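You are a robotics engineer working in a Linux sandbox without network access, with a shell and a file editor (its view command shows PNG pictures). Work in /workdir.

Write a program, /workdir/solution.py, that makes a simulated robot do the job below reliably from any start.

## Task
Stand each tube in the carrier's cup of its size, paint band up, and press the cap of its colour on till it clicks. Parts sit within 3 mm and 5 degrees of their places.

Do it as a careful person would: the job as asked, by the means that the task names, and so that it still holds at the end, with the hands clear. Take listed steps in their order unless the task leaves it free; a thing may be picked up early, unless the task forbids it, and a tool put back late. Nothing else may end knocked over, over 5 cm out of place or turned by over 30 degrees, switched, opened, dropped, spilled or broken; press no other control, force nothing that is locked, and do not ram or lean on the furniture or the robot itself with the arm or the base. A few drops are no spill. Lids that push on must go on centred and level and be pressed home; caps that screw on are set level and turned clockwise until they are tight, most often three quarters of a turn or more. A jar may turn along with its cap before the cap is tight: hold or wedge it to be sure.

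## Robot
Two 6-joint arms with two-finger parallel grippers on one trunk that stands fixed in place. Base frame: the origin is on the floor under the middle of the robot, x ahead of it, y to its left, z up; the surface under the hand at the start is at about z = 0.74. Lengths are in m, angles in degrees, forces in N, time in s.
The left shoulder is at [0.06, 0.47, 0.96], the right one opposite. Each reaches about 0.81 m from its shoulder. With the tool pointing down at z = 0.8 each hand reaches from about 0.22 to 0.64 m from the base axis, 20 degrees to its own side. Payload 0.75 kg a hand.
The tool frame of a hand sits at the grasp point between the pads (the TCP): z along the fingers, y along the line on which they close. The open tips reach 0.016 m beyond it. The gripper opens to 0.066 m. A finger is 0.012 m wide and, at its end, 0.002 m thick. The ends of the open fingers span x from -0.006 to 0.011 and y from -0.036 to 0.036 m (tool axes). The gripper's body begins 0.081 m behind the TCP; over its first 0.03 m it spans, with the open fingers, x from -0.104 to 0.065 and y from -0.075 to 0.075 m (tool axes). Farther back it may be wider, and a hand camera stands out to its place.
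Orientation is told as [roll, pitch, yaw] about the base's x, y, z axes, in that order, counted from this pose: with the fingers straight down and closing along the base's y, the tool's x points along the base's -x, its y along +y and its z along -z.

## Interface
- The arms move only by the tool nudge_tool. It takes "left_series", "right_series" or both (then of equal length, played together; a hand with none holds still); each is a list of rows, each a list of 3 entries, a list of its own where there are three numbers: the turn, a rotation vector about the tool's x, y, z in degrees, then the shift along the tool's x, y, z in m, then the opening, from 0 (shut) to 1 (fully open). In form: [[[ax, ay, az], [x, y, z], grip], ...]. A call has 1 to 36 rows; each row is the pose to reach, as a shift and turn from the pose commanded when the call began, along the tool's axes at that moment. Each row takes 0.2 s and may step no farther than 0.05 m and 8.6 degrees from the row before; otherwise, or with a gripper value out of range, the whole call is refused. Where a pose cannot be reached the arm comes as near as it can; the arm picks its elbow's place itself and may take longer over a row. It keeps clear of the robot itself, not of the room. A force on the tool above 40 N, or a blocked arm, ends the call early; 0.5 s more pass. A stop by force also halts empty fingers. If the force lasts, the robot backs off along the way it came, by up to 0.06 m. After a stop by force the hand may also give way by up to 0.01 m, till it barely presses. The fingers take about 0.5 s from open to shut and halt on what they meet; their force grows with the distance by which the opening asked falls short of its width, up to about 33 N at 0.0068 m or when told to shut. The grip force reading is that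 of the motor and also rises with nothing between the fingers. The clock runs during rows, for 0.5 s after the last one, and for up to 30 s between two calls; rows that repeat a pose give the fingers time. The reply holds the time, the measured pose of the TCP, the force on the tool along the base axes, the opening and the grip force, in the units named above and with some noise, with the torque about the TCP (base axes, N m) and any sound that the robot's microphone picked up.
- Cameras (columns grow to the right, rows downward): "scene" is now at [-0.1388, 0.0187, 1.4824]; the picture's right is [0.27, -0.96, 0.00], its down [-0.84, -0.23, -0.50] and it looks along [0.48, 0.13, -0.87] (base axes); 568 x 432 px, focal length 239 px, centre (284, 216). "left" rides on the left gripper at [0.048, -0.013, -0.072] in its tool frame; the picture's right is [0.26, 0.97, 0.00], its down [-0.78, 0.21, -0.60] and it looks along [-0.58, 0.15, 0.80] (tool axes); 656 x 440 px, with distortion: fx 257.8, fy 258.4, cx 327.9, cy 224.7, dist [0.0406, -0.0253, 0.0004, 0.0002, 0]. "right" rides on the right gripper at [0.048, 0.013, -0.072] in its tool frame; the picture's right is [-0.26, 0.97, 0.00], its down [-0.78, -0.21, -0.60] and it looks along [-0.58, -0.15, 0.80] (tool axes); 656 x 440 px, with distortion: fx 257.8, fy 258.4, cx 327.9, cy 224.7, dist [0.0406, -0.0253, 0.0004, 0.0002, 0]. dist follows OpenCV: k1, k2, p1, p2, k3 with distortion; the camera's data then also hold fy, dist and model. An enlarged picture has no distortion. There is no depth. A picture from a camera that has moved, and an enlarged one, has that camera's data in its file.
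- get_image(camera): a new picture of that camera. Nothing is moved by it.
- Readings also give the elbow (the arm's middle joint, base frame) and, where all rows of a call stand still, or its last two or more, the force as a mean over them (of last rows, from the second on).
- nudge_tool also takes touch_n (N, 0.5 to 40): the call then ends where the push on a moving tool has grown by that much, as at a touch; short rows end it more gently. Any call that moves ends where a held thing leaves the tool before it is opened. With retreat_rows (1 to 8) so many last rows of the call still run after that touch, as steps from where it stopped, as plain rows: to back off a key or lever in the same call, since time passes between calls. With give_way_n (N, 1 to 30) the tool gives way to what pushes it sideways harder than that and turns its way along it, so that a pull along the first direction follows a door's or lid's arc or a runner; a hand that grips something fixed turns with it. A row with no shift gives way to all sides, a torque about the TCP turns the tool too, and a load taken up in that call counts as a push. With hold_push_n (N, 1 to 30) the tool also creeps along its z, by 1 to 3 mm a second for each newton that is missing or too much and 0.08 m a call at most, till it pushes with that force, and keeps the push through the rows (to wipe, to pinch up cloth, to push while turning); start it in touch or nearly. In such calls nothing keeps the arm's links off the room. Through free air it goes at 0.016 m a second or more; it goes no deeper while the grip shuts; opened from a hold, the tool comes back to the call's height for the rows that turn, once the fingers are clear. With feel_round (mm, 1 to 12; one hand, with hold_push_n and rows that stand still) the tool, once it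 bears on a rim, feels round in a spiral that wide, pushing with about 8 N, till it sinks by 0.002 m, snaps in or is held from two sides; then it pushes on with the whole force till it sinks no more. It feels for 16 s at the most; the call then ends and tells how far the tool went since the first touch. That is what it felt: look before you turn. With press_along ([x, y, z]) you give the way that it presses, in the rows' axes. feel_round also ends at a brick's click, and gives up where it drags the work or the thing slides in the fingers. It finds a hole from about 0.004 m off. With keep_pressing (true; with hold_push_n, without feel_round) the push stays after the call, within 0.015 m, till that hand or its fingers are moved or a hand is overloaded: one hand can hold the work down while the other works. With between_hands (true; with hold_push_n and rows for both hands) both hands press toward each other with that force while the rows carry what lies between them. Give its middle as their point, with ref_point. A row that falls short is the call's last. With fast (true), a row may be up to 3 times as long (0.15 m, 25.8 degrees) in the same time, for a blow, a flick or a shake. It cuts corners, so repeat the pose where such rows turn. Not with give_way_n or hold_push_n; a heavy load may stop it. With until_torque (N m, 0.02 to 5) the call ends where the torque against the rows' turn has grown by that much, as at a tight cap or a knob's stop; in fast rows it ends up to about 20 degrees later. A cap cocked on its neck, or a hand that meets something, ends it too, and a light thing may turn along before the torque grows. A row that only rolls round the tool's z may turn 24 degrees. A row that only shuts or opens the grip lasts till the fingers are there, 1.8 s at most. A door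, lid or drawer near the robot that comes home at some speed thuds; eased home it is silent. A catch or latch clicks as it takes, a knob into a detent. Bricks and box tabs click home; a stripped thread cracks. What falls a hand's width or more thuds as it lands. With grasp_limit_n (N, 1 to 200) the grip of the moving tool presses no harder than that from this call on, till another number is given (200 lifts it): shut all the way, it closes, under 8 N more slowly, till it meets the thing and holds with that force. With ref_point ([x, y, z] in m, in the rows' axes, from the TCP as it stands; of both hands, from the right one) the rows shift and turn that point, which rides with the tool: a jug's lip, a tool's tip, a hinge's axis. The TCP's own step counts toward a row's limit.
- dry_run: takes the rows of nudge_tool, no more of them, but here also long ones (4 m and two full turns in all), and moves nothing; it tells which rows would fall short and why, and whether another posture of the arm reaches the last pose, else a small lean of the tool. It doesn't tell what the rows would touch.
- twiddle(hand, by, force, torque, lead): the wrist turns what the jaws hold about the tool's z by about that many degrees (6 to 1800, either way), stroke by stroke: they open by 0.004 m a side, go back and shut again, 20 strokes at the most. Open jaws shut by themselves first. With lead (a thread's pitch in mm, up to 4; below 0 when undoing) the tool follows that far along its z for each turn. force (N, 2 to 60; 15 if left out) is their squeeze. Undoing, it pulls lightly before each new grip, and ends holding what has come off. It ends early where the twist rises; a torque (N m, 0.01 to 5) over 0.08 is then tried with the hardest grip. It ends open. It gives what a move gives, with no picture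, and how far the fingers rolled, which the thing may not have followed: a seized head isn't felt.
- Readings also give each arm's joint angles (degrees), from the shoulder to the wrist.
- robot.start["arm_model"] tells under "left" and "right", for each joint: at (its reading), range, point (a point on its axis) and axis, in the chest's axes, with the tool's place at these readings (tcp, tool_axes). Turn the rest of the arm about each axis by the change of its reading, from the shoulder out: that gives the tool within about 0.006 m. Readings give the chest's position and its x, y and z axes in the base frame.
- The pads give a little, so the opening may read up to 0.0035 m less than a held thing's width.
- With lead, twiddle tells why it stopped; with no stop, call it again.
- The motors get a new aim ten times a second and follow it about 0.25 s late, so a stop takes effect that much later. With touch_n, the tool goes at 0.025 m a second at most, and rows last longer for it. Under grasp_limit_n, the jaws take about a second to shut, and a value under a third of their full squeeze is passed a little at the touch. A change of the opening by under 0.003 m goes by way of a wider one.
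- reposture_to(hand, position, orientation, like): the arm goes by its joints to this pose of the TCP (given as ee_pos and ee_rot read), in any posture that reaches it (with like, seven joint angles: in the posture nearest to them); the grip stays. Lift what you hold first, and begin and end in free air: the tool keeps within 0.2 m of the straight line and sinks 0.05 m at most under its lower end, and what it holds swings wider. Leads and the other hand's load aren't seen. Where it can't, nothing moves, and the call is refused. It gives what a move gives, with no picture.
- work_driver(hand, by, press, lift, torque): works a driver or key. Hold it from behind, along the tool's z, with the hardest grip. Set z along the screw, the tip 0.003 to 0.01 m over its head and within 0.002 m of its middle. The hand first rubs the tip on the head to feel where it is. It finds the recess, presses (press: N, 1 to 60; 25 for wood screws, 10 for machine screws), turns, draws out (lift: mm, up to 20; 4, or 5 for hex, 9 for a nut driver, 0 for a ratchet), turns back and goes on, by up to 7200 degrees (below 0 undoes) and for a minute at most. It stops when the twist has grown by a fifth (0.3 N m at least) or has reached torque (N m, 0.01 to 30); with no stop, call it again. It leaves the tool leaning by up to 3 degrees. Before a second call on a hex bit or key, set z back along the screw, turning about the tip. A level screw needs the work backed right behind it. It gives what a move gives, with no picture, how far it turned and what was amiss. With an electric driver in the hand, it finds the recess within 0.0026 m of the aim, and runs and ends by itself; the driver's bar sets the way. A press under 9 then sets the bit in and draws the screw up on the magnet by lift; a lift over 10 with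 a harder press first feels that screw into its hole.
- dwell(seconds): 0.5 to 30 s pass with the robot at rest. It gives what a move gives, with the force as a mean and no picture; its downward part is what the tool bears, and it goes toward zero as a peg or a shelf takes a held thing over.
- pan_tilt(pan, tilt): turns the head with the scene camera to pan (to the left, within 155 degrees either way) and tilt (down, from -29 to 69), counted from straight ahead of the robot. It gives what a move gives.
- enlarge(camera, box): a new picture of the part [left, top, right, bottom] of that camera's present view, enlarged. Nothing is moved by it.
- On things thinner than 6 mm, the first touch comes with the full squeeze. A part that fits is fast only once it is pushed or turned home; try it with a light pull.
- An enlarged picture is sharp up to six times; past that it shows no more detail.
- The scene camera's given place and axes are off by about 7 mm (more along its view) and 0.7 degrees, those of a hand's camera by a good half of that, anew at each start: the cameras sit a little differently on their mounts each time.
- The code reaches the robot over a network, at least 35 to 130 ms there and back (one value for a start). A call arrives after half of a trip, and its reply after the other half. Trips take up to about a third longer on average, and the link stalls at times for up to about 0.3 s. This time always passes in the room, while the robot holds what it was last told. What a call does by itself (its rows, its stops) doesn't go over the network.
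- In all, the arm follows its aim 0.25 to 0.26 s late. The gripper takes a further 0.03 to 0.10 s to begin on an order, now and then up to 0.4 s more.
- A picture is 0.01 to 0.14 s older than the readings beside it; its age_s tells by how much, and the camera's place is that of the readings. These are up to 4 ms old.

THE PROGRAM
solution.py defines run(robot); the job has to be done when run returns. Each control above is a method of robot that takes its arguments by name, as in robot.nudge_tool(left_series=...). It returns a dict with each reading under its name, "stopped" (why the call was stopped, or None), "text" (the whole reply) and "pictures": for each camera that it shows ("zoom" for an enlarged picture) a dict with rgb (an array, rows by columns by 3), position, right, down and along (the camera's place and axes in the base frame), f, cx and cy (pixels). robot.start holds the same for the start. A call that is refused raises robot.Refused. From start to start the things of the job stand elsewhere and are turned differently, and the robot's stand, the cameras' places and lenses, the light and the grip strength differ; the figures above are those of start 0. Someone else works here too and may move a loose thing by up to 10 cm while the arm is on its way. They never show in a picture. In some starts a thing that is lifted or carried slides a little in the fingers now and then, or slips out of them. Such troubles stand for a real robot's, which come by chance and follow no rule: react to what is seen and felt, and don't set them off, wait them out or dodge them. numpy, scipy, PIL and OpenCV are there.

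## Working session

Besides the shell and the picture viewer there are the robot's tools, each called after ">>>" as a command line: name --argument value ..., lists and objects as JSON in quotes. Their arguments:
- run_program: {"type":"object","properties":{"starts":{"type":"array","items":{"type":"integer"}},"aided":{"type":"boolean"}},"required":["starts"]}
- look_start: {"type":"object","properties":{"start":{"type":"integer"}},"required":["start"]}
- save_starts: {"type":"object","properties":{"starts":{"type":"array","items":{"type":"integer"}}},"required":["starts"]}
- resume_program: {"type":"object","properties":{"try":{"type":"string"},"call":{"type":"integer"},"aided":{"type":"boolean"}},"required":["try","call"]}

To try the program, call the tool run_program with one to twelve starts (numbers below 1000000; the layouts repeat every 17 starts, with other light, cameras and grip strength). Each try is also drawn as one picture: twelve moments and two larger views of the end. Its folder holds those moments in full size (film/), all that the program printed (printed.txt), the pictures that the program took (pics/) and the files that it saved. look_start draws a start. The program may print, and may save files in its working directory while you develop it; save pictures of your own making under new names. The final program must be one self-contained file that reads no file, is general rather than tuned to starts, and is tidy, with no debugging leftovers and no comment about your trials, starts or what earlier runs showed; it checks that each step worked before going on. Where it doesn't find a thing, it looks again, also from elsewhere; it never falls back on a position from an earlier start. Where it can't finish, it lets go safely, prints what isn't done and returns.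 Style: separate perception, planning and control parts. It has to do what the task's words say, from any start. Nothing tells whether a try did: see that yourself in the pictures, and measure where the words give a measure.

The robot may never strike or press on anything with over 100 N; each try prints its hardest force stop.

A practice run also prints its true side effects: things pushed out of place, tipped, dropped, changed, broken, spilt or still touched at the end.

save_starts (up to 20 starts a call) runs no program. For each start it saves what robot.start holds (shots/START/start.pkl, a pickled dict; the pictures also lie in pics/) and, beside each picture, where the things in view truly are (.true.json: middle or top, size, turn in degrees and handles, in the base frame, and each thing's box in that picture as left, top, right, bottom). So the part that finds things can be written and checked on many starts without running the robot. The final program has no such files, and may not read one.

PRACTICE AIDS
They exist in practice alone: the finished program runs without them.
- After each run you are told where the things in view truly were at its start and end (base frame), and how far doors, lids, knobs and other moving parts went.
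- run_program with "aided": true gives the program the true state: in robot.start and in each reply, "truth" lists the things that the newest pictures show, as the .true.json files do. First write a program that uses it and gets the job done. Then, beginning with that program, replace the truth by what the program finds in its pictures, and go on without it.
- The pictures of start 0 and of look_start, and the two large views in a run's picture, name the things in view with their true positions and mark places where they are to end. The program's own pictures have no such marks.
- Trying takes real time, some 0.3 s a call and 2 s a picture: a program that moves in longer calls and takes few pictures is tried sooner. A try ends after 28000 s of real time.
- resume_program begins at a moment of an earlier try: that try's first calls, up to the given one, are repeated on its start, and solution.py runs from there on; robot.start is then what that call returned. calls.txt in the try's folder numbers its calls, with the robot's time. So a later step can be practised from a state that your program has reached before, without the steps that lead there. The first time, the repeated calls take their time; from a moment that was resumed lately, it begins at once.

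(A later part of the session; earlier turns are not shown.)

```bash
cd /workdir/dev; cat src/d_eyes.py; cat src/f_control.py
```

```text
# --------------------------------------------------------------------------
# Perception: looking at the parts and searching for them
# --------------------------------------------------------------------------

FOUND, MISSING, HIDDEN = "found", "missing", "hidden"
WORK_AREA = np.array([[0.12, -0.62], [0.85, 0.62]])
Guess = namedtuple("Guess", "parent pose covariance")


def box_around(centre, size):
    return centre + size * np.array(list(itertools.product((-1, 1), repeat=3)))


class Eyes:
    """Takes pictures and corrects the belief with what they show."""

    GOOD_SHARE, SURE_SHARE = 0.55, 0.7
    WELL_SEEN = 0.3
    MOST_SURPRISE = 4.5
    MOST_ZOOM = 6
    LEEWAY = {"carrier": spreads(10, 10, 0, 0, 0, 4), "held": spreads(8, 1, 8, 1, 10, 1),
              "seated": spreads(1.5, 1.5, 3, 2, 2, 0), "loose": spreads(10, 10, 4, 1, 1, 6)}

    def __init__(self, rig, belief):
        self.rig, self.belief = rig, belief
        self.missed, self.either_way = set(), set()
        self.whole = {name: self.admit(name, picture)
                      for name, picture in rig.robot.start["pictures"].items()}

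    def admit(self, camera, picture):
        self.belief.take_mount(camera, picture_pose(picture))
        return View(camera, picture)

    def take(self, camera, focus=None):
        """A view of the camera, enlarged around the focus points if any."""
        self.rig.come_to_rest()
        if focus is None:
            return self.admit(camera, self.rig.picture(camera))
        whole = self.whole[camera]
        pixels = whole.project(carry(inverse(self.belief.pose(whole.node)), focus))
        low, high = (np.clip(ends, 0, whole.size) for ends in (pixels.min(0), pixels.max(0)))
        size = whole.size * np.clip(np.max((high - low) / whole.size), 1 / self.MOST_ZOOM, 1)
        corner = np.clip((low + high - size) / 2, 0, whole.size - size)
        box = [int(round(value)) for value in np.r_[corner, corner + size]]
        return self.admit(camera, self.rig.picture(camera, box))

    def hider(self, view, part):
        """A test of which points of the part's outline can't be made out."""
        belief = self.belief
        camera = belief.pose(view.node)
        eye = camera[:3, 3]
        arms = {side: belief.arm_balls(side) for side in SIDES}
        for side, balls in arms.items():
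            well_placed = belief.held_by(side) and view.node[1] != side
            balls[:, 3] += (0.002 if well_placed else 0.02) * length(balls[:, :3] - eye)
        balls = np.vstack(list(arms.values()))
        others = solids({other: pose for other, pose in belief.layout().items()
                         if other is not part})

        def hidden(pose, outline):
            pose = camera @ pose
            points = carry(pose, outline[:, :3])
            itself = Cylinders(part.cylinders(pose))
            mask = (balls_hide(balls, eye, points) | others.hide(eye, points, 0.0004)
                    | itself.hide(eye, points, -0.0004))
            if isinstance(part, Carrier):
                black = np.all(outline[:, 9:] == TINTS["black"], axis=1)
                beside = carry(pose, outline[:, :3] + 0.002 * outline[:, 6:9])
                mask |= black & (itself.hide(eye, beside, 0, beyond=True)
                                 | balls_hide(balls, eye, beside, beyond=True))
            return mask

        return hidden

    def sight(self, view, part, leeway=None):
        pose, covariance = self.belief.expect(part, view.node)
        if leeway is not None:
            covariance = covariance + in_frame(leeway, self.belief.local[part][:3, :3])
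        return OutlineFit(view, part, self.hider(view, part)).fit(pose, covariance)

    def convincing(self, sighting):
        """The farther a match lies from what was expected, the better it has to be."""
        return (sighting is not None and sighting.surprise < self.MOST_SURPRISE
                and sighting.share > self.GOOD_SHARE + 0.06 * sighting.surprise)

    def leeway(self, part):
        parent = self.belief.parent[part]
        return self.LEEWAY["carrier" if isinstance(part, Carrier) else "loose" if parent is None
                           else "held" if parent in SIDES else "seated"]

    def find(self, view, part, least_seen=0):
        """Look for a part where it should be, then a little way around.

        Whether a held part has slid is left to the camera of the hand that holds it.
        """
        sighting = self.sight(view, part)
        if sighting is None or sighting.seen < least_seen:
            return HIDDEN
        if not self.convincing(sighting):
            holder = self.belief.parent[part]
            if sighting.seen < self.WELL_SEEN or holder in SIDES and view.node[1] != holder:
                return HIDDEN
            sighting = self.sight(view, part, self.leeway(part))
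            if not (self.convincing(sighting) and sighting.share > self.SURE_SHARE
                    and sighting.seen > self.WELL_SEEN):
                return MISSING
            self.belief.doubt(part, self.leeway(part))
            if holder not in SIDES:
                self.belief.loosen()
        self.accept(view, part, sighting)
        return FOUND

    def accept(self, view, part, sighting):
        self.belief.fuse(part, view.node, sighting)
        self.missed.discard(part)
        if part in self.either_way:
            self.tell_ends(view, part, sighting.pose)

    def tell_ends(self, view, cap, pose):
        """Settle which way round a cap is: its open end is a bright rim round a dark hollow."""
        facing_top, shades = unit(inverse(pose)[:3, 3])[2], []
        end = np.copysign(cap.half, facing_top)
        for inset in (0.0015, 0.005):
            ring = round_edge(end, cap.radius - inset, 0, np.pi, "black")
            points = carry(pose, ring[:, :3])
            clear = view.shows(points) & ~self.hider(view, cap)(pose, ring)
            if abs(facing_top) < 0.4 or clear.mean() < 0.6:
                return
            colours = view.sample(view.project(points[clear])[None])
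            shades.append(np.median(log_colour(colours).mean(axis=-1)))
        hollowness = shades[0] - shades[1] - 0.35
        if abs(hollowness) > 0.1:
            self.either_way.discard(cap)
            if hollowness * facing_top > 0:
                self.belief.hang(cap, self.belief.parent[cap], overturned(self.belief.pose(cap)),
                                 self.leeway(cap))

    def look(self, camera, parts, focus=None):
        view = self.take(camera, focus)
        return {part: self.find(view, part) for part in parts if self.belief.knows(part)}

    def study(self, camera):
        """Look at all the parts of which a good deal is in view."""
        view = self.take(camera)
        for part in filter(self.belief.knows, self.belief.parts):
            self.find(view, part, self.WELL_SEEN)

    def observe(self, camera, parts, helpers=(), focus=None):
        """Look with a camera and, enlarged, with helping ones; every part must show."""
        results = [self.look(camera, parts)] + [self.look(name, parts, focus) for name in helpers]
        for part in parts:
            if not any(result[part] == FOUND for result in results):
                self.missed.add(part)
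                raise Setback("the %s isn't seen where it was" % part.name)


class Survey:
    """Finds the parts anywhere on the table, with a camera that stands still."""

    HEADINGS = np.arange(0, 360, 30) * DEG

    def __init__(self, eyes, camera):
        self.eyes, self.belief, self.camera = eyes, eyes.belief, camera
        self.close_ups = []

    @property
    def viewpoint(self):
        return self.belief.pose(("camera", self.camera))

    def overviews(self):
        """A hand's whole picture, or the scene camera's of each half of the table."""
        if self.camera in SIDES:
            return [self.eyes.take(self.camera)]
        return [self.eyes.take(self.camera, np.array([(x, y, TABLE) for x in WORK_AREA[:, 0]
                                                      for y in (0, edge)]))
                for edge in WORK_AREA[:, 1]]

    @staticmethod
    def grid(step):
        xs, ys = (np.arange(low, high, step) for low, high in WORK_AREA.T)
        return np.stack(np.meshgrid(xs, ys, indexing="ij"), axis=-1)

    def seen_from_above(self, step, height):
        """A map of the log colour at a height, with that of the table taken off."""
        places = self.grid(step)
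        points = np.concatenate([places, np.full(places.shape[:-1] + (1,), height)], axis=-1)
        points = carry(inverse(self.viewpoint), points)
        colours = np.full(points.shape, np.nan)
        for view in self.overviews:
            shown = view.shows(points)
            colours[shown] = log_colour(view.sample(view.project(points)))[shown]
        rows, columns = np.array(colours.shape[:2]) // 5
        table = np.nanmedian(colours[rows:-rows, columns:-columns], axis=(0, 1))
        return np.nan_to_num(colours - table)

    def close_up(self, centre, size):
        for view in self.close_ups:
            if view.shows(carry(inverse(self.viewpoint), box_around(centre, size))).all():
                return view
        view = self.eyes.take(self.camera, box_around(centre, size + (0.01, 0.05, 0)))
        self.close_ups.append(view)
        return view

    def view_of(self, part, pose):
        if self.camera in SIDES:
            return self.overviews[0]
        if isinstance(part, Carrier):
            return self.close_up(pose[:3, 3], np.abs(pose[:3, 0]) * 0.12 + (0.06, 0.06, 0.04))
        return self.close_up(pose[:3, 3], np.abs(pose[:3, 2]) * part.half + (0.04, 0.04, 0.02))

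    def patches(self, part, height, step=0.002):
        """The middles of small patches of a part's colour that no other part accounts for."""
        change = self.seen_from_above(step, height)
        rises = np.stack([change @ TINTS[name] for name in TUBE_RADII])
        own = change @ TINTS[part.colour]
        mask = (own > 0.45) & (own >= rises.max(axis=0) - 1e-6)
        _, _, stats, middles = cv2.connectedComponentsWithStats(mask.astype(np.uint8))
        sizes = stats[:, 2:4].max(axis=1) * step
        areas = stats[:, 4] * step ** 2
        spots = [np.r_[WORK_AREA[0] + middles[i, ::-1] * step, height]
                 for i in np.argsort(-areas) if areas[i] > 4e-5 and sizes[i] < 0.085]
        others = solids({other: pose for other, pose in self.belief.layout().items()
                         if getattr(other, "colour", None) == part.colour})
        eye = self.viewpoint[:3, 3]
        return [spot for spot in spots[:5] if not others.hide(eye, spot[None], 0.002, True)[0]]

    def carrier_guesses(self, carrier, step=0.004):
        """Poses at which four black spots in a row stand on a light plate."""
        grid = self.grid(step)
        dark = self.seen_from_above(step, TABLE + 0.027)
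        dark = cv2.blur(np.clip(dark @ TINTS["black"] / 0.9, 0, 1), (5, 5))
        light = self.seen_from_above(step, TABLE + carrier.floor)
        light = (light @ TINTS["grey"] > 0.2) & (light @ TINTS["black"] < 0.3)
        light = cv2.blur(light.astype(float), (3, 3))
        cups = np.array([(x, 0) for x in carrier.cups.values()])
        plate = np.array([(x, y) for x in np.linspace(-0.135, 0.135, 7) for y in (-0.038, 0.029)])

        def mean_at(image, middles, points):
            index = np.rint((middles[:, None] + points - WORK_AREA[0]) / step).astype(int)
            index = np.clip(index, 0, np.array(image.shape) - 1)
            return image[index[..., 0], index[..., 1]].mean(axis=1)

        spots = grid[(dark > 0.6) & (cv2.blur(light, (21, 21)) > 0.1)]
        guesses = []
        for heading in np.arange(0, 360, 4) * DEG if len(spots) else ():
            axes = rotation(0, 0, heading)
            turn = axes[:2, :2].T
            middles = spots - cups[2] @ turn
            scores = 2 * mean_at(dark, middles, cups @ turn) + mean_at(light, middles, plate @ turn)
            guesses.append((scores.max(), np.r_[middles[scores.argmax()], TABLE], axes))
        guesses.sort(key=lambda guess: -guess[0])
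        yield [Guess(None, pose_of(middle, axes), spreads(6, 6, 0.3, 0.1, 0.1, 3))
               for _, middle, axes in guesses[:8]]

    def seated_guesses(self, part):
        if not self.belief.knows(part.mate) or lean_of(self.belief.pose(part.mate)) > 10 * DEG:
            return []
        return [Guess(part.mate, part.home(self.belief.layout()), Eyes.LEEWAY["seated"])]

    def cap_guesses(self, cap):
        """On its tube or on the table; failing that, on its side, on something low or askew."""
        seats = self.seated_guesses(cap)
        yield seats + [
            Guess(None, pose_of(spot), spreads(6, 6, 0.3, 0.3, 0.3, 0))
            for spot in self.patches(cap, TABLE + cap.half)]
        yield [Guess(None, lying(spot, heading), spreads(6, 6, 2, 1, 1, 10))
               for spot in self.patches(cap, TABLE + cap.radius) for heading in self.HEADINGS[:6]
               ] + [Guess(None, pose_of(spot), spreads(6, 6, 5, 8, 8, 0))
                    for spot in self.patches(cap, TABLE + cap.half + Carrier.floor)]
        tilts = [pose_of(axes=tool_axes(heading, 0.3) @ FINGERS_DOWN)
                 for heading in self.HEADINGS[::2]]
        yield [Guess(None, shifted(seat.pose, 0.013 * UP) @ tilt, spreads(4, 4, 4, 10, 10, 0))
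               for seat in seats for tilt in tilts]

    def tube_guesses(self, tube):
        """In its cup, in the rack or on the table; failing that, leaning or on end."""
        band = pose_of(-np.mean(tube.band) * UP)
        rails = Cylinders(self.belief.fixtures)
        spots = [spot for spot in self.patches(tube, TABLE + tube.height_in_rack)
                 if not self.belief.fixtures or rails.gap(np.r_[spot, 0][None]) < 0.02]
        spots = spots or self.patches(tube, TABLE + tube.radius)
        yield self.seated_guesses(tube) + [
            Guess(None, lying(spot, heading) @ band, spreads(9, 9, 4, 0.7, 0.7, 10))
            for spot in spots for heading in self.HEADINGS]
        yield [Guess(None, lying(spot, heading) @ band, spreads(10, 10, 10, 8, 8, 10))
               for spot in self.patches(tube, TABLE + tube.radius + 0.015)
               for heading in self.HEADINGS
               ] + [Guess(None, pose_of(spot) @ band, spreads(8, 8, 4, 4, 4, 0))
                    for spot in self.patches(tube, TABLE + 0.097)]

    def confirm(self, part):
        """Whether a part is seen about where it was, or is merely hidden there."""
        if not self.belief.knows(part):
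            return False
        result = self.eyes.find(self.view_of(part, self.belief.pose(part)), part)
        return result != MISSING and part not in self.eyes.missed

    def try_guess(self, part, guess):
        view = self.view_of(part, guess.pose)
        self.belief.hang(part, *guess)
        sighting = self.eyes.sight(view, part)
        self.belief.forget(part)
        well_seen = sighting is not None and sighting.seen > Eyes.WELL_SEEN
        return sighting.share if well_seen else 0, guess, view, sighting

    def adopt(self, part, guesses):
        """Keep the best of some guesses for a part, if it fits well."""
        share, guess, view, sighting = max((self.try_guess(part, guess) for guess in guesses),
                                           key=lambda result: result[0])
        if share <= Eyes.SURE_SHARE:
            return False
        self.belief.hang(part, *guess)
        self.eyes.either_way.discard(part)
        if isinstance(part, Cap) and guess.parent is None:
            self.eyes.either_way.add(part)
        self.eyes.accept(view, part, sighting)
        return True

    def search(self, part):
        """Look for a part anywhere, in the likely poses first."""
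        self.belief.forget(part)
        rounds = {Carrier: self.carrier_guesses, Cap: self.cap_guesses, Tube: self.tube_guesses}
        return any(self.adopt(part, guesses) for guesses in rounds[type(part)](part) if guesses)

    def search_hand(self, part):
        """Look for a held part that has swung about the line between the pads."""
        pose, leeway = self.belief.pose(part), Eyes.LEEWAY["held"]
        pads = self.belief.pose(self.camera) @ pose_of((PAD_X, 0, 0.005))
        swings = [pads @ pose_of(axes=rotation(0, angle, 0)) @ inverse(pads)
                  for angle in np.arange(-84, 85, 12) * DEG]
        if not self.adopt(part, [Guess(self.camera, swing @ pose, leeway) for swing in swings]):
            self.belief.hang(part, self.camera, pose, leeway)

# --------------------------------------------------------------------------
# Control
# --------------------------------------------------------------------------

class Rig:
    """The link to the robot; it passes readings on to the arms and counts clicks."""

    def __init__(self, robot, belief):
        self.robot, self.at_rest, self.clicks = robot, True, 0
        self.arms = {side: Arm(self, belief, side) for side in SIDES}
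        self.read(robot.start)

    def read(self, reply):
        for arm in self.arms.values():
            arm.read(reply)

    def call(self, name, **arguments):
        try:
            reply = getattr(self.robot, name)(**arguments)
        except self.robot.Refused as refusal:
            raise Setback("%s was refused: %s" % (name, refusal)) from refusal
        self.clicks += any(word in str(reply.get("heard")) for word in ("snap", "click"))
        return reply

    def move(self, name, **arguments):
        reply = self.call(name, **arguments)
        self.at_rest = False
        self.read(reply)
        return reply

    def come_to_rest(self):
        if not self.at_rest:
            self.move("dwell", seconds=0.8)
            self.at_rest = True

    def picture(self, camera, box=None):
        if box is None:
            return self.call("get_image", camera=camera)["pictures"][camera]
        return self.call("enlarge", camera=camera, box=box)["pictures"]["zoom"]


class Arm:
    """Drives one arm.  A joint sags under gravity and sticks within a band
    of its aim, so the aim is set that far ahead; what is left over is learnt
    from step to step, for each way that the joint turns.
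    """

    SAG = np.array([0, 0.166, 0.16, 0.48, 0.48, 0]) * DEG
    STICK = np.array([0.28, 0.10, 0.22, 0.12, 0.12, 0.2]) * DEG
    STICK_PER_TORQUE = np.array([0, 0.083, 0.035, 0, 0, 0]) * DEG
    NEGLIGIBLE = np.array([0.06, 0.08, 0.1, 0.2, 0.15, 0.3]) * DEG
    RUN_UP = np.array([0.8, 1.0, 1.2, 1.2, 1.2, 1.2]) * DEG
    LONGEST_STRIDE = 24 * DEG

    def __init__(self, rig, belief, side):
        self.rig, self.belief, self.side = rig, belief, side
        self.chain = belief.chains[side]
        self.q, self.aim, self.width = None, None, FULL_OPENING
        self.trims, self.opening, self.stopped = np.zeros((2, 6)), 1.0, False

    def read(self, reply):
        """The joint angles, refined by the finer reading of the tool's pose."""
        q = np.delete(reply[self.side + "_joint angles"], 2) * DEG
        tool = self.chain.pose(q)
        weights = np.array([10, 10, 10, 1, 1, 1.0])
        rows = weights[:, None] * (adjoint(inverse(tool)) @ self.chain.jacobian(q))
        miss = weights * to_twist(inverse(tool) @ read_pose(reply, self.side))
        self.q = q + np.linalg.solve(rows.T @ rows + np.eye(6), rows.T @ miss)
        self.width = reply[self.side + "_gripper_width"]
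        self.belief.take_reading(self.side, self.q, self.width)

    def send(self, aim):
        """Aim the joints; close to the other hand, only the tool can be aimed."""
        aim = np.clip(aim, self.chain.low + 0.2 * DEG, self.chain.high - 0.2 * DEG)
        tool = self.chain.pose(aim)
        angles = Rotation.from_matrix(tool[:3, :3] @ FINGERS_DOWN).as_euler("xyz", degrees=True)
        try:
            reply = self.rig.move("reposture_to", hand=self.side, position=tool[:3, 3].tolist(),
                                  orientation=angles.tolist(),
                                  like=np.insert(aim / DEG, 2, 0.0).tolist())
        except Setback:
            start = self.resting_aim() if self.aim is None else self.aim
            count = min(int(np.max(np.abs(aim - start)) / (1.5 * DEG)) + 2, 36)
            back = inverse(self.chain.pose(start))
            reply = self.nudge([to_twist(back @ self.chain.pose(q))
                                for q in np.linspace(start, aim, count + 1)[1:]])
        self.aim = aim
        self.check(reply)

    def nudge(self, twists, **options):
        series = [[(twist[3:] / DEG).tolist(), twist[:3].tolist(), self.opening]
                  for twist in twists]
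        return self.rig.move("nudge_tool", **{self.side + "_series": series}, **options)

    def check(self, reply):
        self.stopped = bool(reply["stopped"])
        if self.stopped:
            self.aim = None
            raise Setback("the %s arm was stopped: %s" % (self.side, reply["stopped"]))

    def play(self, q):
        """The middle and the half width of the band in which the joints stick."""
        torques = self.belief.torques(self.side, q)
        return -self.SAG * torques, self.STICK + self.STICK_PER_TORQUE * np.abs(torques)

    def step(self, posture, settle=False):
        """One move toward a true posture; joints that are there are left in their band."""
        goal = posture - self.belief.joint_error(self.side, posture)
        change = goal - self.q
        way = (change > 0).astype(int), np.arange(6)
        sag, band = self.play(goal)
        urge = np.minimum(np.abs(change) / self.NEGLIGIBLE, 1)
        self.send(goal + sag + urge * band * np.sign(change)
                  + urge * self.trims[way] + (1 - urge) * self.trims.mean(axis=0))
        if settle:
            self.rig.come_to_rest()
        if length(change) > 15 * DEG:
            self.trims *= 0.5
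        else:
            telling = settle | (np.abs(change) > self.RUN_UP / 2)
            self.trims[way] += 0.6 * telling * (goal - self.q)
            self.trims = np.clip(self.trims, -0.8 * DEG, 0.8 * DEG)

    def run_up(self, start, posture):
        """Come to a posture with all joints well under way, so that they stick alike each time."""
        change = posture - start
        self.step(posture - np.copysign(np.maximum(np.abs(change), self.RUN_UP), change))
        self.step(posture, settle=True)

    def go_on(self, change):
        """Go on the way of the run-up, with the aim just as far ahead."""
        self.send(self.aim + change)

    def travel(self, path):
        start = self.belief.true_joints(self.side)
        for goal in path:
            count = int(np.max(np.abs(goal - start)) / self.LONGEST_STRIDE) + 1
            for posture in np.linspace(start, goal, count + 1)[1:]:
                self.step(posture)
            start = goal

    def resting_aim(self):
        return self.q + self.play(self.q)[0]

    def relax(self):
        """Stop pushing: aim at where the arm is."""
        self.send(self.resting_aim())

    def set_fingers(self, width):
        self.opening = float(np.clip(width / FULL_OPENING, 0, 1))
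        self.check(self.nudge(np.zeros((3, 6))))

    def press_down(self, force):
        down = -UP @ self.belief.pose(self.side)[:3, :3]
        self.nudge(np.zeros((8, 6)), hold_push_n=force, press_along=down.tolist())
        self.aim = None
```

```bash
cd /workdir/dev; cat src/b_belief.py; cat src/c_vision.py
```

```text
# --------------------------------------------------------------------------
# Perception: the estimate
# --------------------------------------------------------------------------

def spreads(x, y, z, about_x, about_y, about_z):
    """A covariance of a pose from its spreads in millimetres and degrees."""
    return np.diag(np.r_[np.array([x, y, z]) / 1000,
                         np.array([about_x, about_y, about_z]) * DEG] ** 2)


def in_frame(covariance, axes):
    """A covariance along the parent's axes, told along a child's axes."""
    change = adjoint(pose_of(axes=axes.T))
    return change @ covariance @ change.T


# A fitted pose, with weighted equations for the twist that is still left; how much
# of the outline is in view, how much of that lies on edges, and how many spreads
# the pose is from the expected one.
Sighting = namedtuple("Sighting", "pose weights residual seen share surprise")


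class Belief:
    """A Kalman filter over the parts, the cameras' mounts and the arms.

    Parts and cameras hang in a tree, on the table (None), on a hand or on
    another part.  A joint differs from its reading by a fixed offset, by a
    flex under gravity and by a slack that changes as the arm moves.
    """

    OFFSET = np.array([0.8, 0.6, 0.6, 2.3, 1.6, 2.6]) * DEG
    FLEX = np.array([0.0, 0.1, 0.15, 0.5, 0.5, 0.0]) * DEG
    SLACK = np.array([0.06, 0.08, 0.08, 0.2, 0.2, 0.2]) * DEG
    SLACK_TRAVEL = 40 * DEG
    FIT_ERROR = spreads(0.1, 0.1, 0.1, 0.1, 0.1, 0.1)
    SCALE_ERROR = 0.004

    def __init__(self, chains, parts):
        self.chains = chains
        self.joints = {side: np.zeros(6) for side in SIDES}
        self.openings = {side: FULL_OPENING for side in SIDES}
        self.errors = {side: np.zeros((3, 6)) for side in SIDES}
        self.parent, self.local, self.block, self.mounts = {}, {}, {}, {}
        self.parts, self.fixtures = parts, []
        cameras = [("camera", name) for name in SIDES + ("scene",)]
        size = 0
        for node in list(SIDES) + cameras + parts:
            self.block[node] = slice(size, size + (18 if node in SIDES else 6))
            size = self.block[node].stop
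        self.covariance = np.zeros((size, size))
        for side in SIDES:
            self.restart(side, np.diag(np.r_[self.OFFSET, self.FLEX, self.SLACK] ** 2))
            self.put(("camera", side), side, np.eye(4), spreads(3.5, 3.5, 8, 0.4, 0.4, 0.4))
        self.put(("camera", "scene"), None, np.eye(4), spreads(6, 6, 14, 0.7, 0.7, 0.7))
        self.first_covariance = self.covariance.copy()

    def restart(self, node, covariance):
        block = self.block[node]
        self.covariance[block, :] = self.covariance[:, block] = 0
        self.covariance[block, block] = covariance

    def put(self, node, parent, local, covariance):
        self.parent[node], self.local[node] = parent, local
        self.restart(node, covariance)

    def hang(self, part, parent, pose, covariance):
        """Hang a part on a parent; the covariance is along the parent's axes."""
        local = inverse(self.pose(parent)) @ pose
        self.put(part, parent, local, in_frame(covariance, local[:3, :3]))

    def doubt(self, part, covariance):
        """Widen a part's covariance, along its parent's axes."""
        block = self.block[part]
        self.covariance[block, block] += in_frame(covariance, self.local[part][:3, :3])

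    def loosen(self):
        """After a surprise, trust a little less what has been learnt of arms and cameras."""
        self.covariance += 0.05 * self.first_covariance

    def forget(self, part):
        self.parent.pop(part, None)

    def knows(self, part):
        return part in self.parent and (
            self.parent[part] not in self.parts or self.knows(self.parent[part]))

    def held_by(self, side):
        return next((part for part in self.parts if self.parent.get(part) == side), None)

    def take_reading(self, side, q, opening):
        keep = np.exp(-length(q - self.joints[side]) / self.SLACK_TRAVEL)
        slack = slice(self.block[side].stop - 6, self.block[side].stop)
        self.errors[side][2] *= keep
        self.covariance[slack, :] *= keep
        self.covariance[:, slack] *= keep
        self.covariance[slack, slack] += np.diag((1 - keep ** 2) * self.SLACK ** 2)
        self.joints[side], self.openings[side] = q, opening

    def take_mount(self, camera, told):
        """Follow the place that a camera's latest picture tells for it."""
        node = ("camera", camera)
        if camera in SIDES:
            told = inverse(self.chains[camera].pose(self.joints[camera])) @ told
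        before = self.mounts.get(camera, np.eye(4))
        self.local[node] = told @ inverse(before) @ self.local[node]
        self.mounts[camera] = told

    def torques(self, side, q):
        held = self.held_by(side)
        return self.chains[side].torques(q, held.mass if held else 0)

    def joint_error(self, side, q):
        offset, flex, slack = self.errors[side]
        return offset + flex * self.torques(side, q) + slack

    def true_joints(self, side):
        return self.joints[side] + self.joint_error(side, self.joints[side])

    def pose(self, node):
        if node is None:
            return np.eye(4)
        if node in SIDES:
            return self.chains[node].pose(self.true_joints(node))
        return self.pose(self.parent[node]) @ self.local[node]

    def jacobian(self, node):
        """How the state moves a node, as a twist about the base's origin."""
        if node is None or node in SIDES:
            jacobian = np.zeros((6, len(self.covariance)))
            if node:
                joints = self.chains[node].jacobian(self.true_joints(node))
                flex = joints * self.torques(node, self.joints[node])
                jacobian[:, self.block[node]] = np.hstack([joints, flex, joints])
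            return jacobian
        jacobian = self.jacobian(self.parent[node])
        jacobian[:, self.block[node]] = adjoint(self.pose(node))
        return jacobian

    def relative(self, part, viewer):
        """A part's pose in a viewer's frame, and its Jacobian in its own."""
        pose = self.pose(part)
        jacobian = adjoint(inverse(pose)) @ (self.jacobian(part) - self.jacobian(viewer))
        return inverse(self.pose(viewer)) @ pose, jacobian

    def expect(self, part, viewer):
        pose, jacobian = self.relative(part, viewer)
        return pose, jacobian @ self.covariance @ jacobian.T

    def fuse(self, part, viewer, sighting):
        weights, total = sighting.weights, np.zeros(len(self.covariance))
        depth = weights[:, :3] @ inverse(sighting.pose)[:3, 3] * self.SCALE_ERROR
        noise = np.eye(6) + weights @ self.FIT_ERROR @ weights.T + np.outer(depth, depth)
        for _ in range(3):
            pose, jacobian = self.relative(part, viewer)
            rows = weights @ jacobian
            miss = sighting.residual - weights @ to_twist(inverse(sighting.pose) @ pose)
            spread = rows @ self.covariance
            gain = np.linalg.solve(spread @ rows.T + noise, spread).T
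            step = gain @ (miss + rows @ total) - total
            total += step
            for side in SIDES:
                self.errors[side] += step[self.block[side]].reshape(3, 6)
            for node in self.parent:
                self.local[node] = self.local[node] @ from_twist(step[self.block[node]])
        covariance = self.covariance - gain @ spread
        self.covariance = (covariance + covariance.T) / 2

    def layout(self):
        """The pose of every part whose place is known."""
        return {part: self.pose(part) for part in self.parts if self.knows(part)}

    def arm_balls(self, side):
        return np.vstack(self.chains[side].balls(self.true_joints(side), self.openings[side]))


def solids(layout, extra=()):
    rows = [row for part, pose in layout.items() for row in part.cylinders(pose)]
    return Cylinders(rows + list(extra))


# --------------------------------------------------------------------------
# Perception: fitting outlines to a picture
# --------------------------------------------------------------------------

def log_colour(rgb):
    return np.log(np.maximum(rgb, 0) + 20)


def tint_rise(change, tints):
    """How strongly a change of log colour looks like entering each tint."""
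    steel = ~np.any(tints, axis=-1)
    return np.where(steel, length(change), np.sum(change * tints, axis=-1))


class View:
    """A picture with its lens; points are given in the camera's frame."""

    def __init__(self, camera, picture):
        self.node = ("camera", camera)
        self.rgb = np.asarray(picture["rgb"], np.float32)
        self.size = np.array(self.rgb.shape[1::-1])
        self.focal = np.array([picture["f"], picture.get("fy", picture["f"])])
        self.centre = np.array([picture["cx"], picture["cy"]]) - 0.5
        self.lens = picture.get("dist", np.zeros(5))
        self.smooth = cv2.GaussianBlur(self.rgb, (0, 0), 0.6)
        self.slope_maps = {}

    def project(self, points):
        x, y = (points[..., i] / np.maximum(points[..., 2], 1e-3) for i in (0, 1))
        k1, k2, p1, p2, k3 = self.lens
        r2 = np.minimum(x * x + y * y, 2.6)
        gain = 1 + r2 * (k1 + r2 * (k2 + r2 * k3))
        bent = np.stack([x * gain + 2 * p1 * x * y + p2 * (r2 + 2 * x * x),
                         y * gain + p1 * (r2 + 2 * y * y) + 2 * p2 * x * y], axis=-1)
        return bent * self.focal + self.centre

    def shows(self, points, border=3):
        pixels = self.project(points)
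        inside = np.all((pixels > border) & (pixels < self.size - 1 - border), axis=-1)
        return inside & (points[..., 2] > 0.01)

    def sample(self, pixels):
        return cv2.remap(self.smooth, pixels.astype(np.float32), None, cv2.INTER_CUBIC,
                         borderMode=cv2.BORDER_REPLICATE)

    def slopes(self, pixels, blur):
        """The step of log colour along the rows and the columns."""
        if blur not in self.slope_maps:
            soft = cv2.GaussianBlur(log_colour(self.rgb), (0, 0), blur)
            maps = 2.5 * blur * np.stack(np.gradient(soft, axis=(1, 0)), axis=2)
            maps[[0, -1]] = maps[:, [0, -1]] = 0
            self.slope_maps[blur] = maps
        index = np.clip(np.rint(pixels).astype(int), 0, self.size - 1)
        return self.slope_maps[blur][index[..., 1], index[..., 0]]


class Trace:
    """The part of an outline that a view shows, in pixels."""

    def __init__(self, view, part, pose, hidden):
        whole = part.outline(inverse(pose)[:3, 3])
        outline = whole[view.shows(carry(pose, whole[:, :3]))]
        outline = outline[~hidden(pose, outline)]
        points, tangents, outwards, self.tints = np.split(outline, 4, axis=1)
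        self.pixels = view.project(carry(pose, points))
        self.count, self.seen = len(points), len(points) / len(whole)
        gradient = np.stack([(view.project(carry(pose, points + step)) - self.pixels) / 1e-5
                             for step in 1e-5 * np.eye(3)], axis=-1)
        along = unit(np.einsum("nij,nj->ni", gradient, tangents))
        normals = along[:, ::-1] * (1, -1)
        ways = np.einsum("ni,nij,nj->n", normals, gradient, outwards)
        self.normals = normals * np.sign(ways)[:, None]
        self.motion = np.concatenate([gradient, np.cross(points[:, None], gradient)], axis=-1)
        self.scale = view.focal[0] / length(carry(pose, points))


class OutlineFit:
    """Finds a part near where it is expected in a view."""

    LEAST_POINTS = 15
    DOUBTLESS_SHARE = 0.8
    SAMPLES = 1200

    def __init__(self, view, part, hidden):
        self.view, self.part, self.hidden = view, part, hidden

    def trace(self, pose):
        return Trace(self.view, self.part, pose, self.hidden)

    def fit(self, pose, covariance):
        """The best match as a sighting, or None if too little is in view."""
        values, vectors = np.linalg.eigh(covariance)
        root = vectors * np.sqrt(np.maximum(values, 0))
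        trace = self.trace(pose)
        if trace.count < self.LEAST_POINTS:
            return None
        best = self.refine(pose, root, self.search(trace, root))
        if best is None or best.share < self.DOUBTLESS_SHARE:
            sightings = filter(None, [best, self.refine(pose, root, np.zeros(6))])
            best = max(sightings, key=lambda sighting: sighting.share, default=None)
        return best

    def refine(self, pose, root, steps):
        """Draw the outline onto the edges, from so many spreads off the pose."""
        for reach in (4.0, 2.5, 1.5):
            fitted = pose @ from_twist(root @ steps)
            trace = self.trace(fitted)
            if trace.count < self.LEAST_POINTS:
                return None
            reach *= max(1.0, np.median(trace.scale) / 4000)
            rows, offsets, near = self.match(trace, root, steps, reach)
            steps = steps + np.linalg.solve(root.T @ rows.T @ rows @ root + np.eye(6),
                                            root.T @ rows.T @ offsets - steps)
        basis, weights = np.linalg.qr(rows)
        return Sighting(fitted, weights, basis.T @ offsets,
                        seen=trace.seen, share=np.mean(near), surprise=length(steps))

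    def search(self, trace, root):
        """Try many poses from the covariance, on ever sharper edge maps."""
        some = np.unique(np.linspace(0, trace.count - 1, 90).astype(int))
        modes = trace.motion[some] @ root
        _, sizes, axes = np.linalg.svd(modes.reshape(-1, 6), full_matrices=False)
        sizes = sizes / np.sqrt(len(some)) + 1e-9
        random = np.random.default_rng(0)
        best, stride = np.zeros((1, 6)), 1.4 * sizes[0]
        while stride > 1.2:
            jumps = random.normal(size=(self.SAMPLES, 6)) * np.minimum(1.4, stride / sizes)
            samples = np.vstack([best, np.resize(best, jumps.shape) + jumps @ axes])
            pixels = trace.pixels[some] + np.einsum("nij,kj->kni", modes, samples)
            blur = 2 ** int(np.clip(np.log2(stride / 3), 0, 3))
            slopes = self.view.slopes(pixels, blur)
            change = -np.einsum("knic,ni->knc", slopes, trace.normals[some])
            scores = np.mean(np.tanh(tint_rise(change, trace.tints[some]) / 0.4), axis=1)
            scores -= 0.004 * np.sum(samples ** 2, axis=1)
            best, stride = samples[np.argsort(-scores)[:20]], stride / 2.2
        return best[0]

    def find_edges(self, trace, reach):
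        """For each point, how far out along its normal the likeliest edge lies.

        Against a background of the part's own tint, any change counts.
        """
        places = np.arange(-np.ceil(reach) - 2.5, np.ceil(reach) + 2.6, 0.5)
        across = trace.pixels[:, None] + places[:, None] * trace.normals[:, None]
        along = (trace.normals[:, ::-1] * (1, -1))[:, None]
        profile = np.mean([self.view.sample(across + k * along) for k in (-1, 0, 1)], axis=0)
        steep = length(profile[:, 5:-3] - profile[:, 3:-5])
        logs, tints = log_colour(profile), trace.tints[:, None]
        inside, outside = logs[:, 1:-9], logs[:, 9:-1]
        alike = (np.sum(outside * tints, axis=-1) > 0.6) & (np.sum(inside * tints, axis=-1) > 0.2)
        rise = tint_rise(inside - outside, tints * ~alike[..., None])
        before, here, after = steep[:, :-2], steep[:, 1:-1], steep[:, 2:]
        bend = np.minimum(before - 2 * here + after, -1e-6)
        places = places[5:-5] + 0.25 * (before - after) / bend
        worth = np.tanh(rise / 0.4) * np.exp(-0.5 * (places / reach) ** 2)
        worth *= (here >= before) & (here > after) & (rise > 0.12) & (here > 3)
        index = np.arange(trace.count), np.argmax(worth, axis=1)
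        return np.where(worth[index] > 0, places[index], 0), worth[index] > 0

    def match(self, trace, root, steps, reach):
        """Weighted equations for the twist that takes the trace onto the edges.

        Stray edges count less, and an even swelling of the outline, which blur
        can cause, is partly put down to the picture.
        """
        offsets, found = self.find_edges(trace, reach)
        rows = np.einsum("ni,nij->nj", trace.normals, trace.motion)
        noise = np.hypot(0.45, 0.00015 * trace.scale)
        design = np.c_[rows @ root, np.full(trace.count, 0.3)]
        misses = offsets
        for _ in range(4):
            weights = found / noise / (1 + (misses / np.maximum(noise, reach / 3)) ** 2)
            weighted = design * weights[:, None]
            change = np.linalg.solve(weighted.T @ weighted + np.eye(7),
                                     weighted.T @ (offsets * weights) - np.r_[steps, 0])
            misses = offsets - design @ change
        weights = weights * 0.6
        swell = 0.3 * weights
        damping = (1 - 1 / np.sqrt(1 + swell @ swell)) / max(swell @ swell, 1e-9)
        equations = np.c_[rows, offsets] * weights[:, None]
        equations -= damping * np.outer(swell, swell @ equations)
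        return equations[:, :6], equations[:, 6], found & (np.abs(misses) < 1.7 * noise)
```

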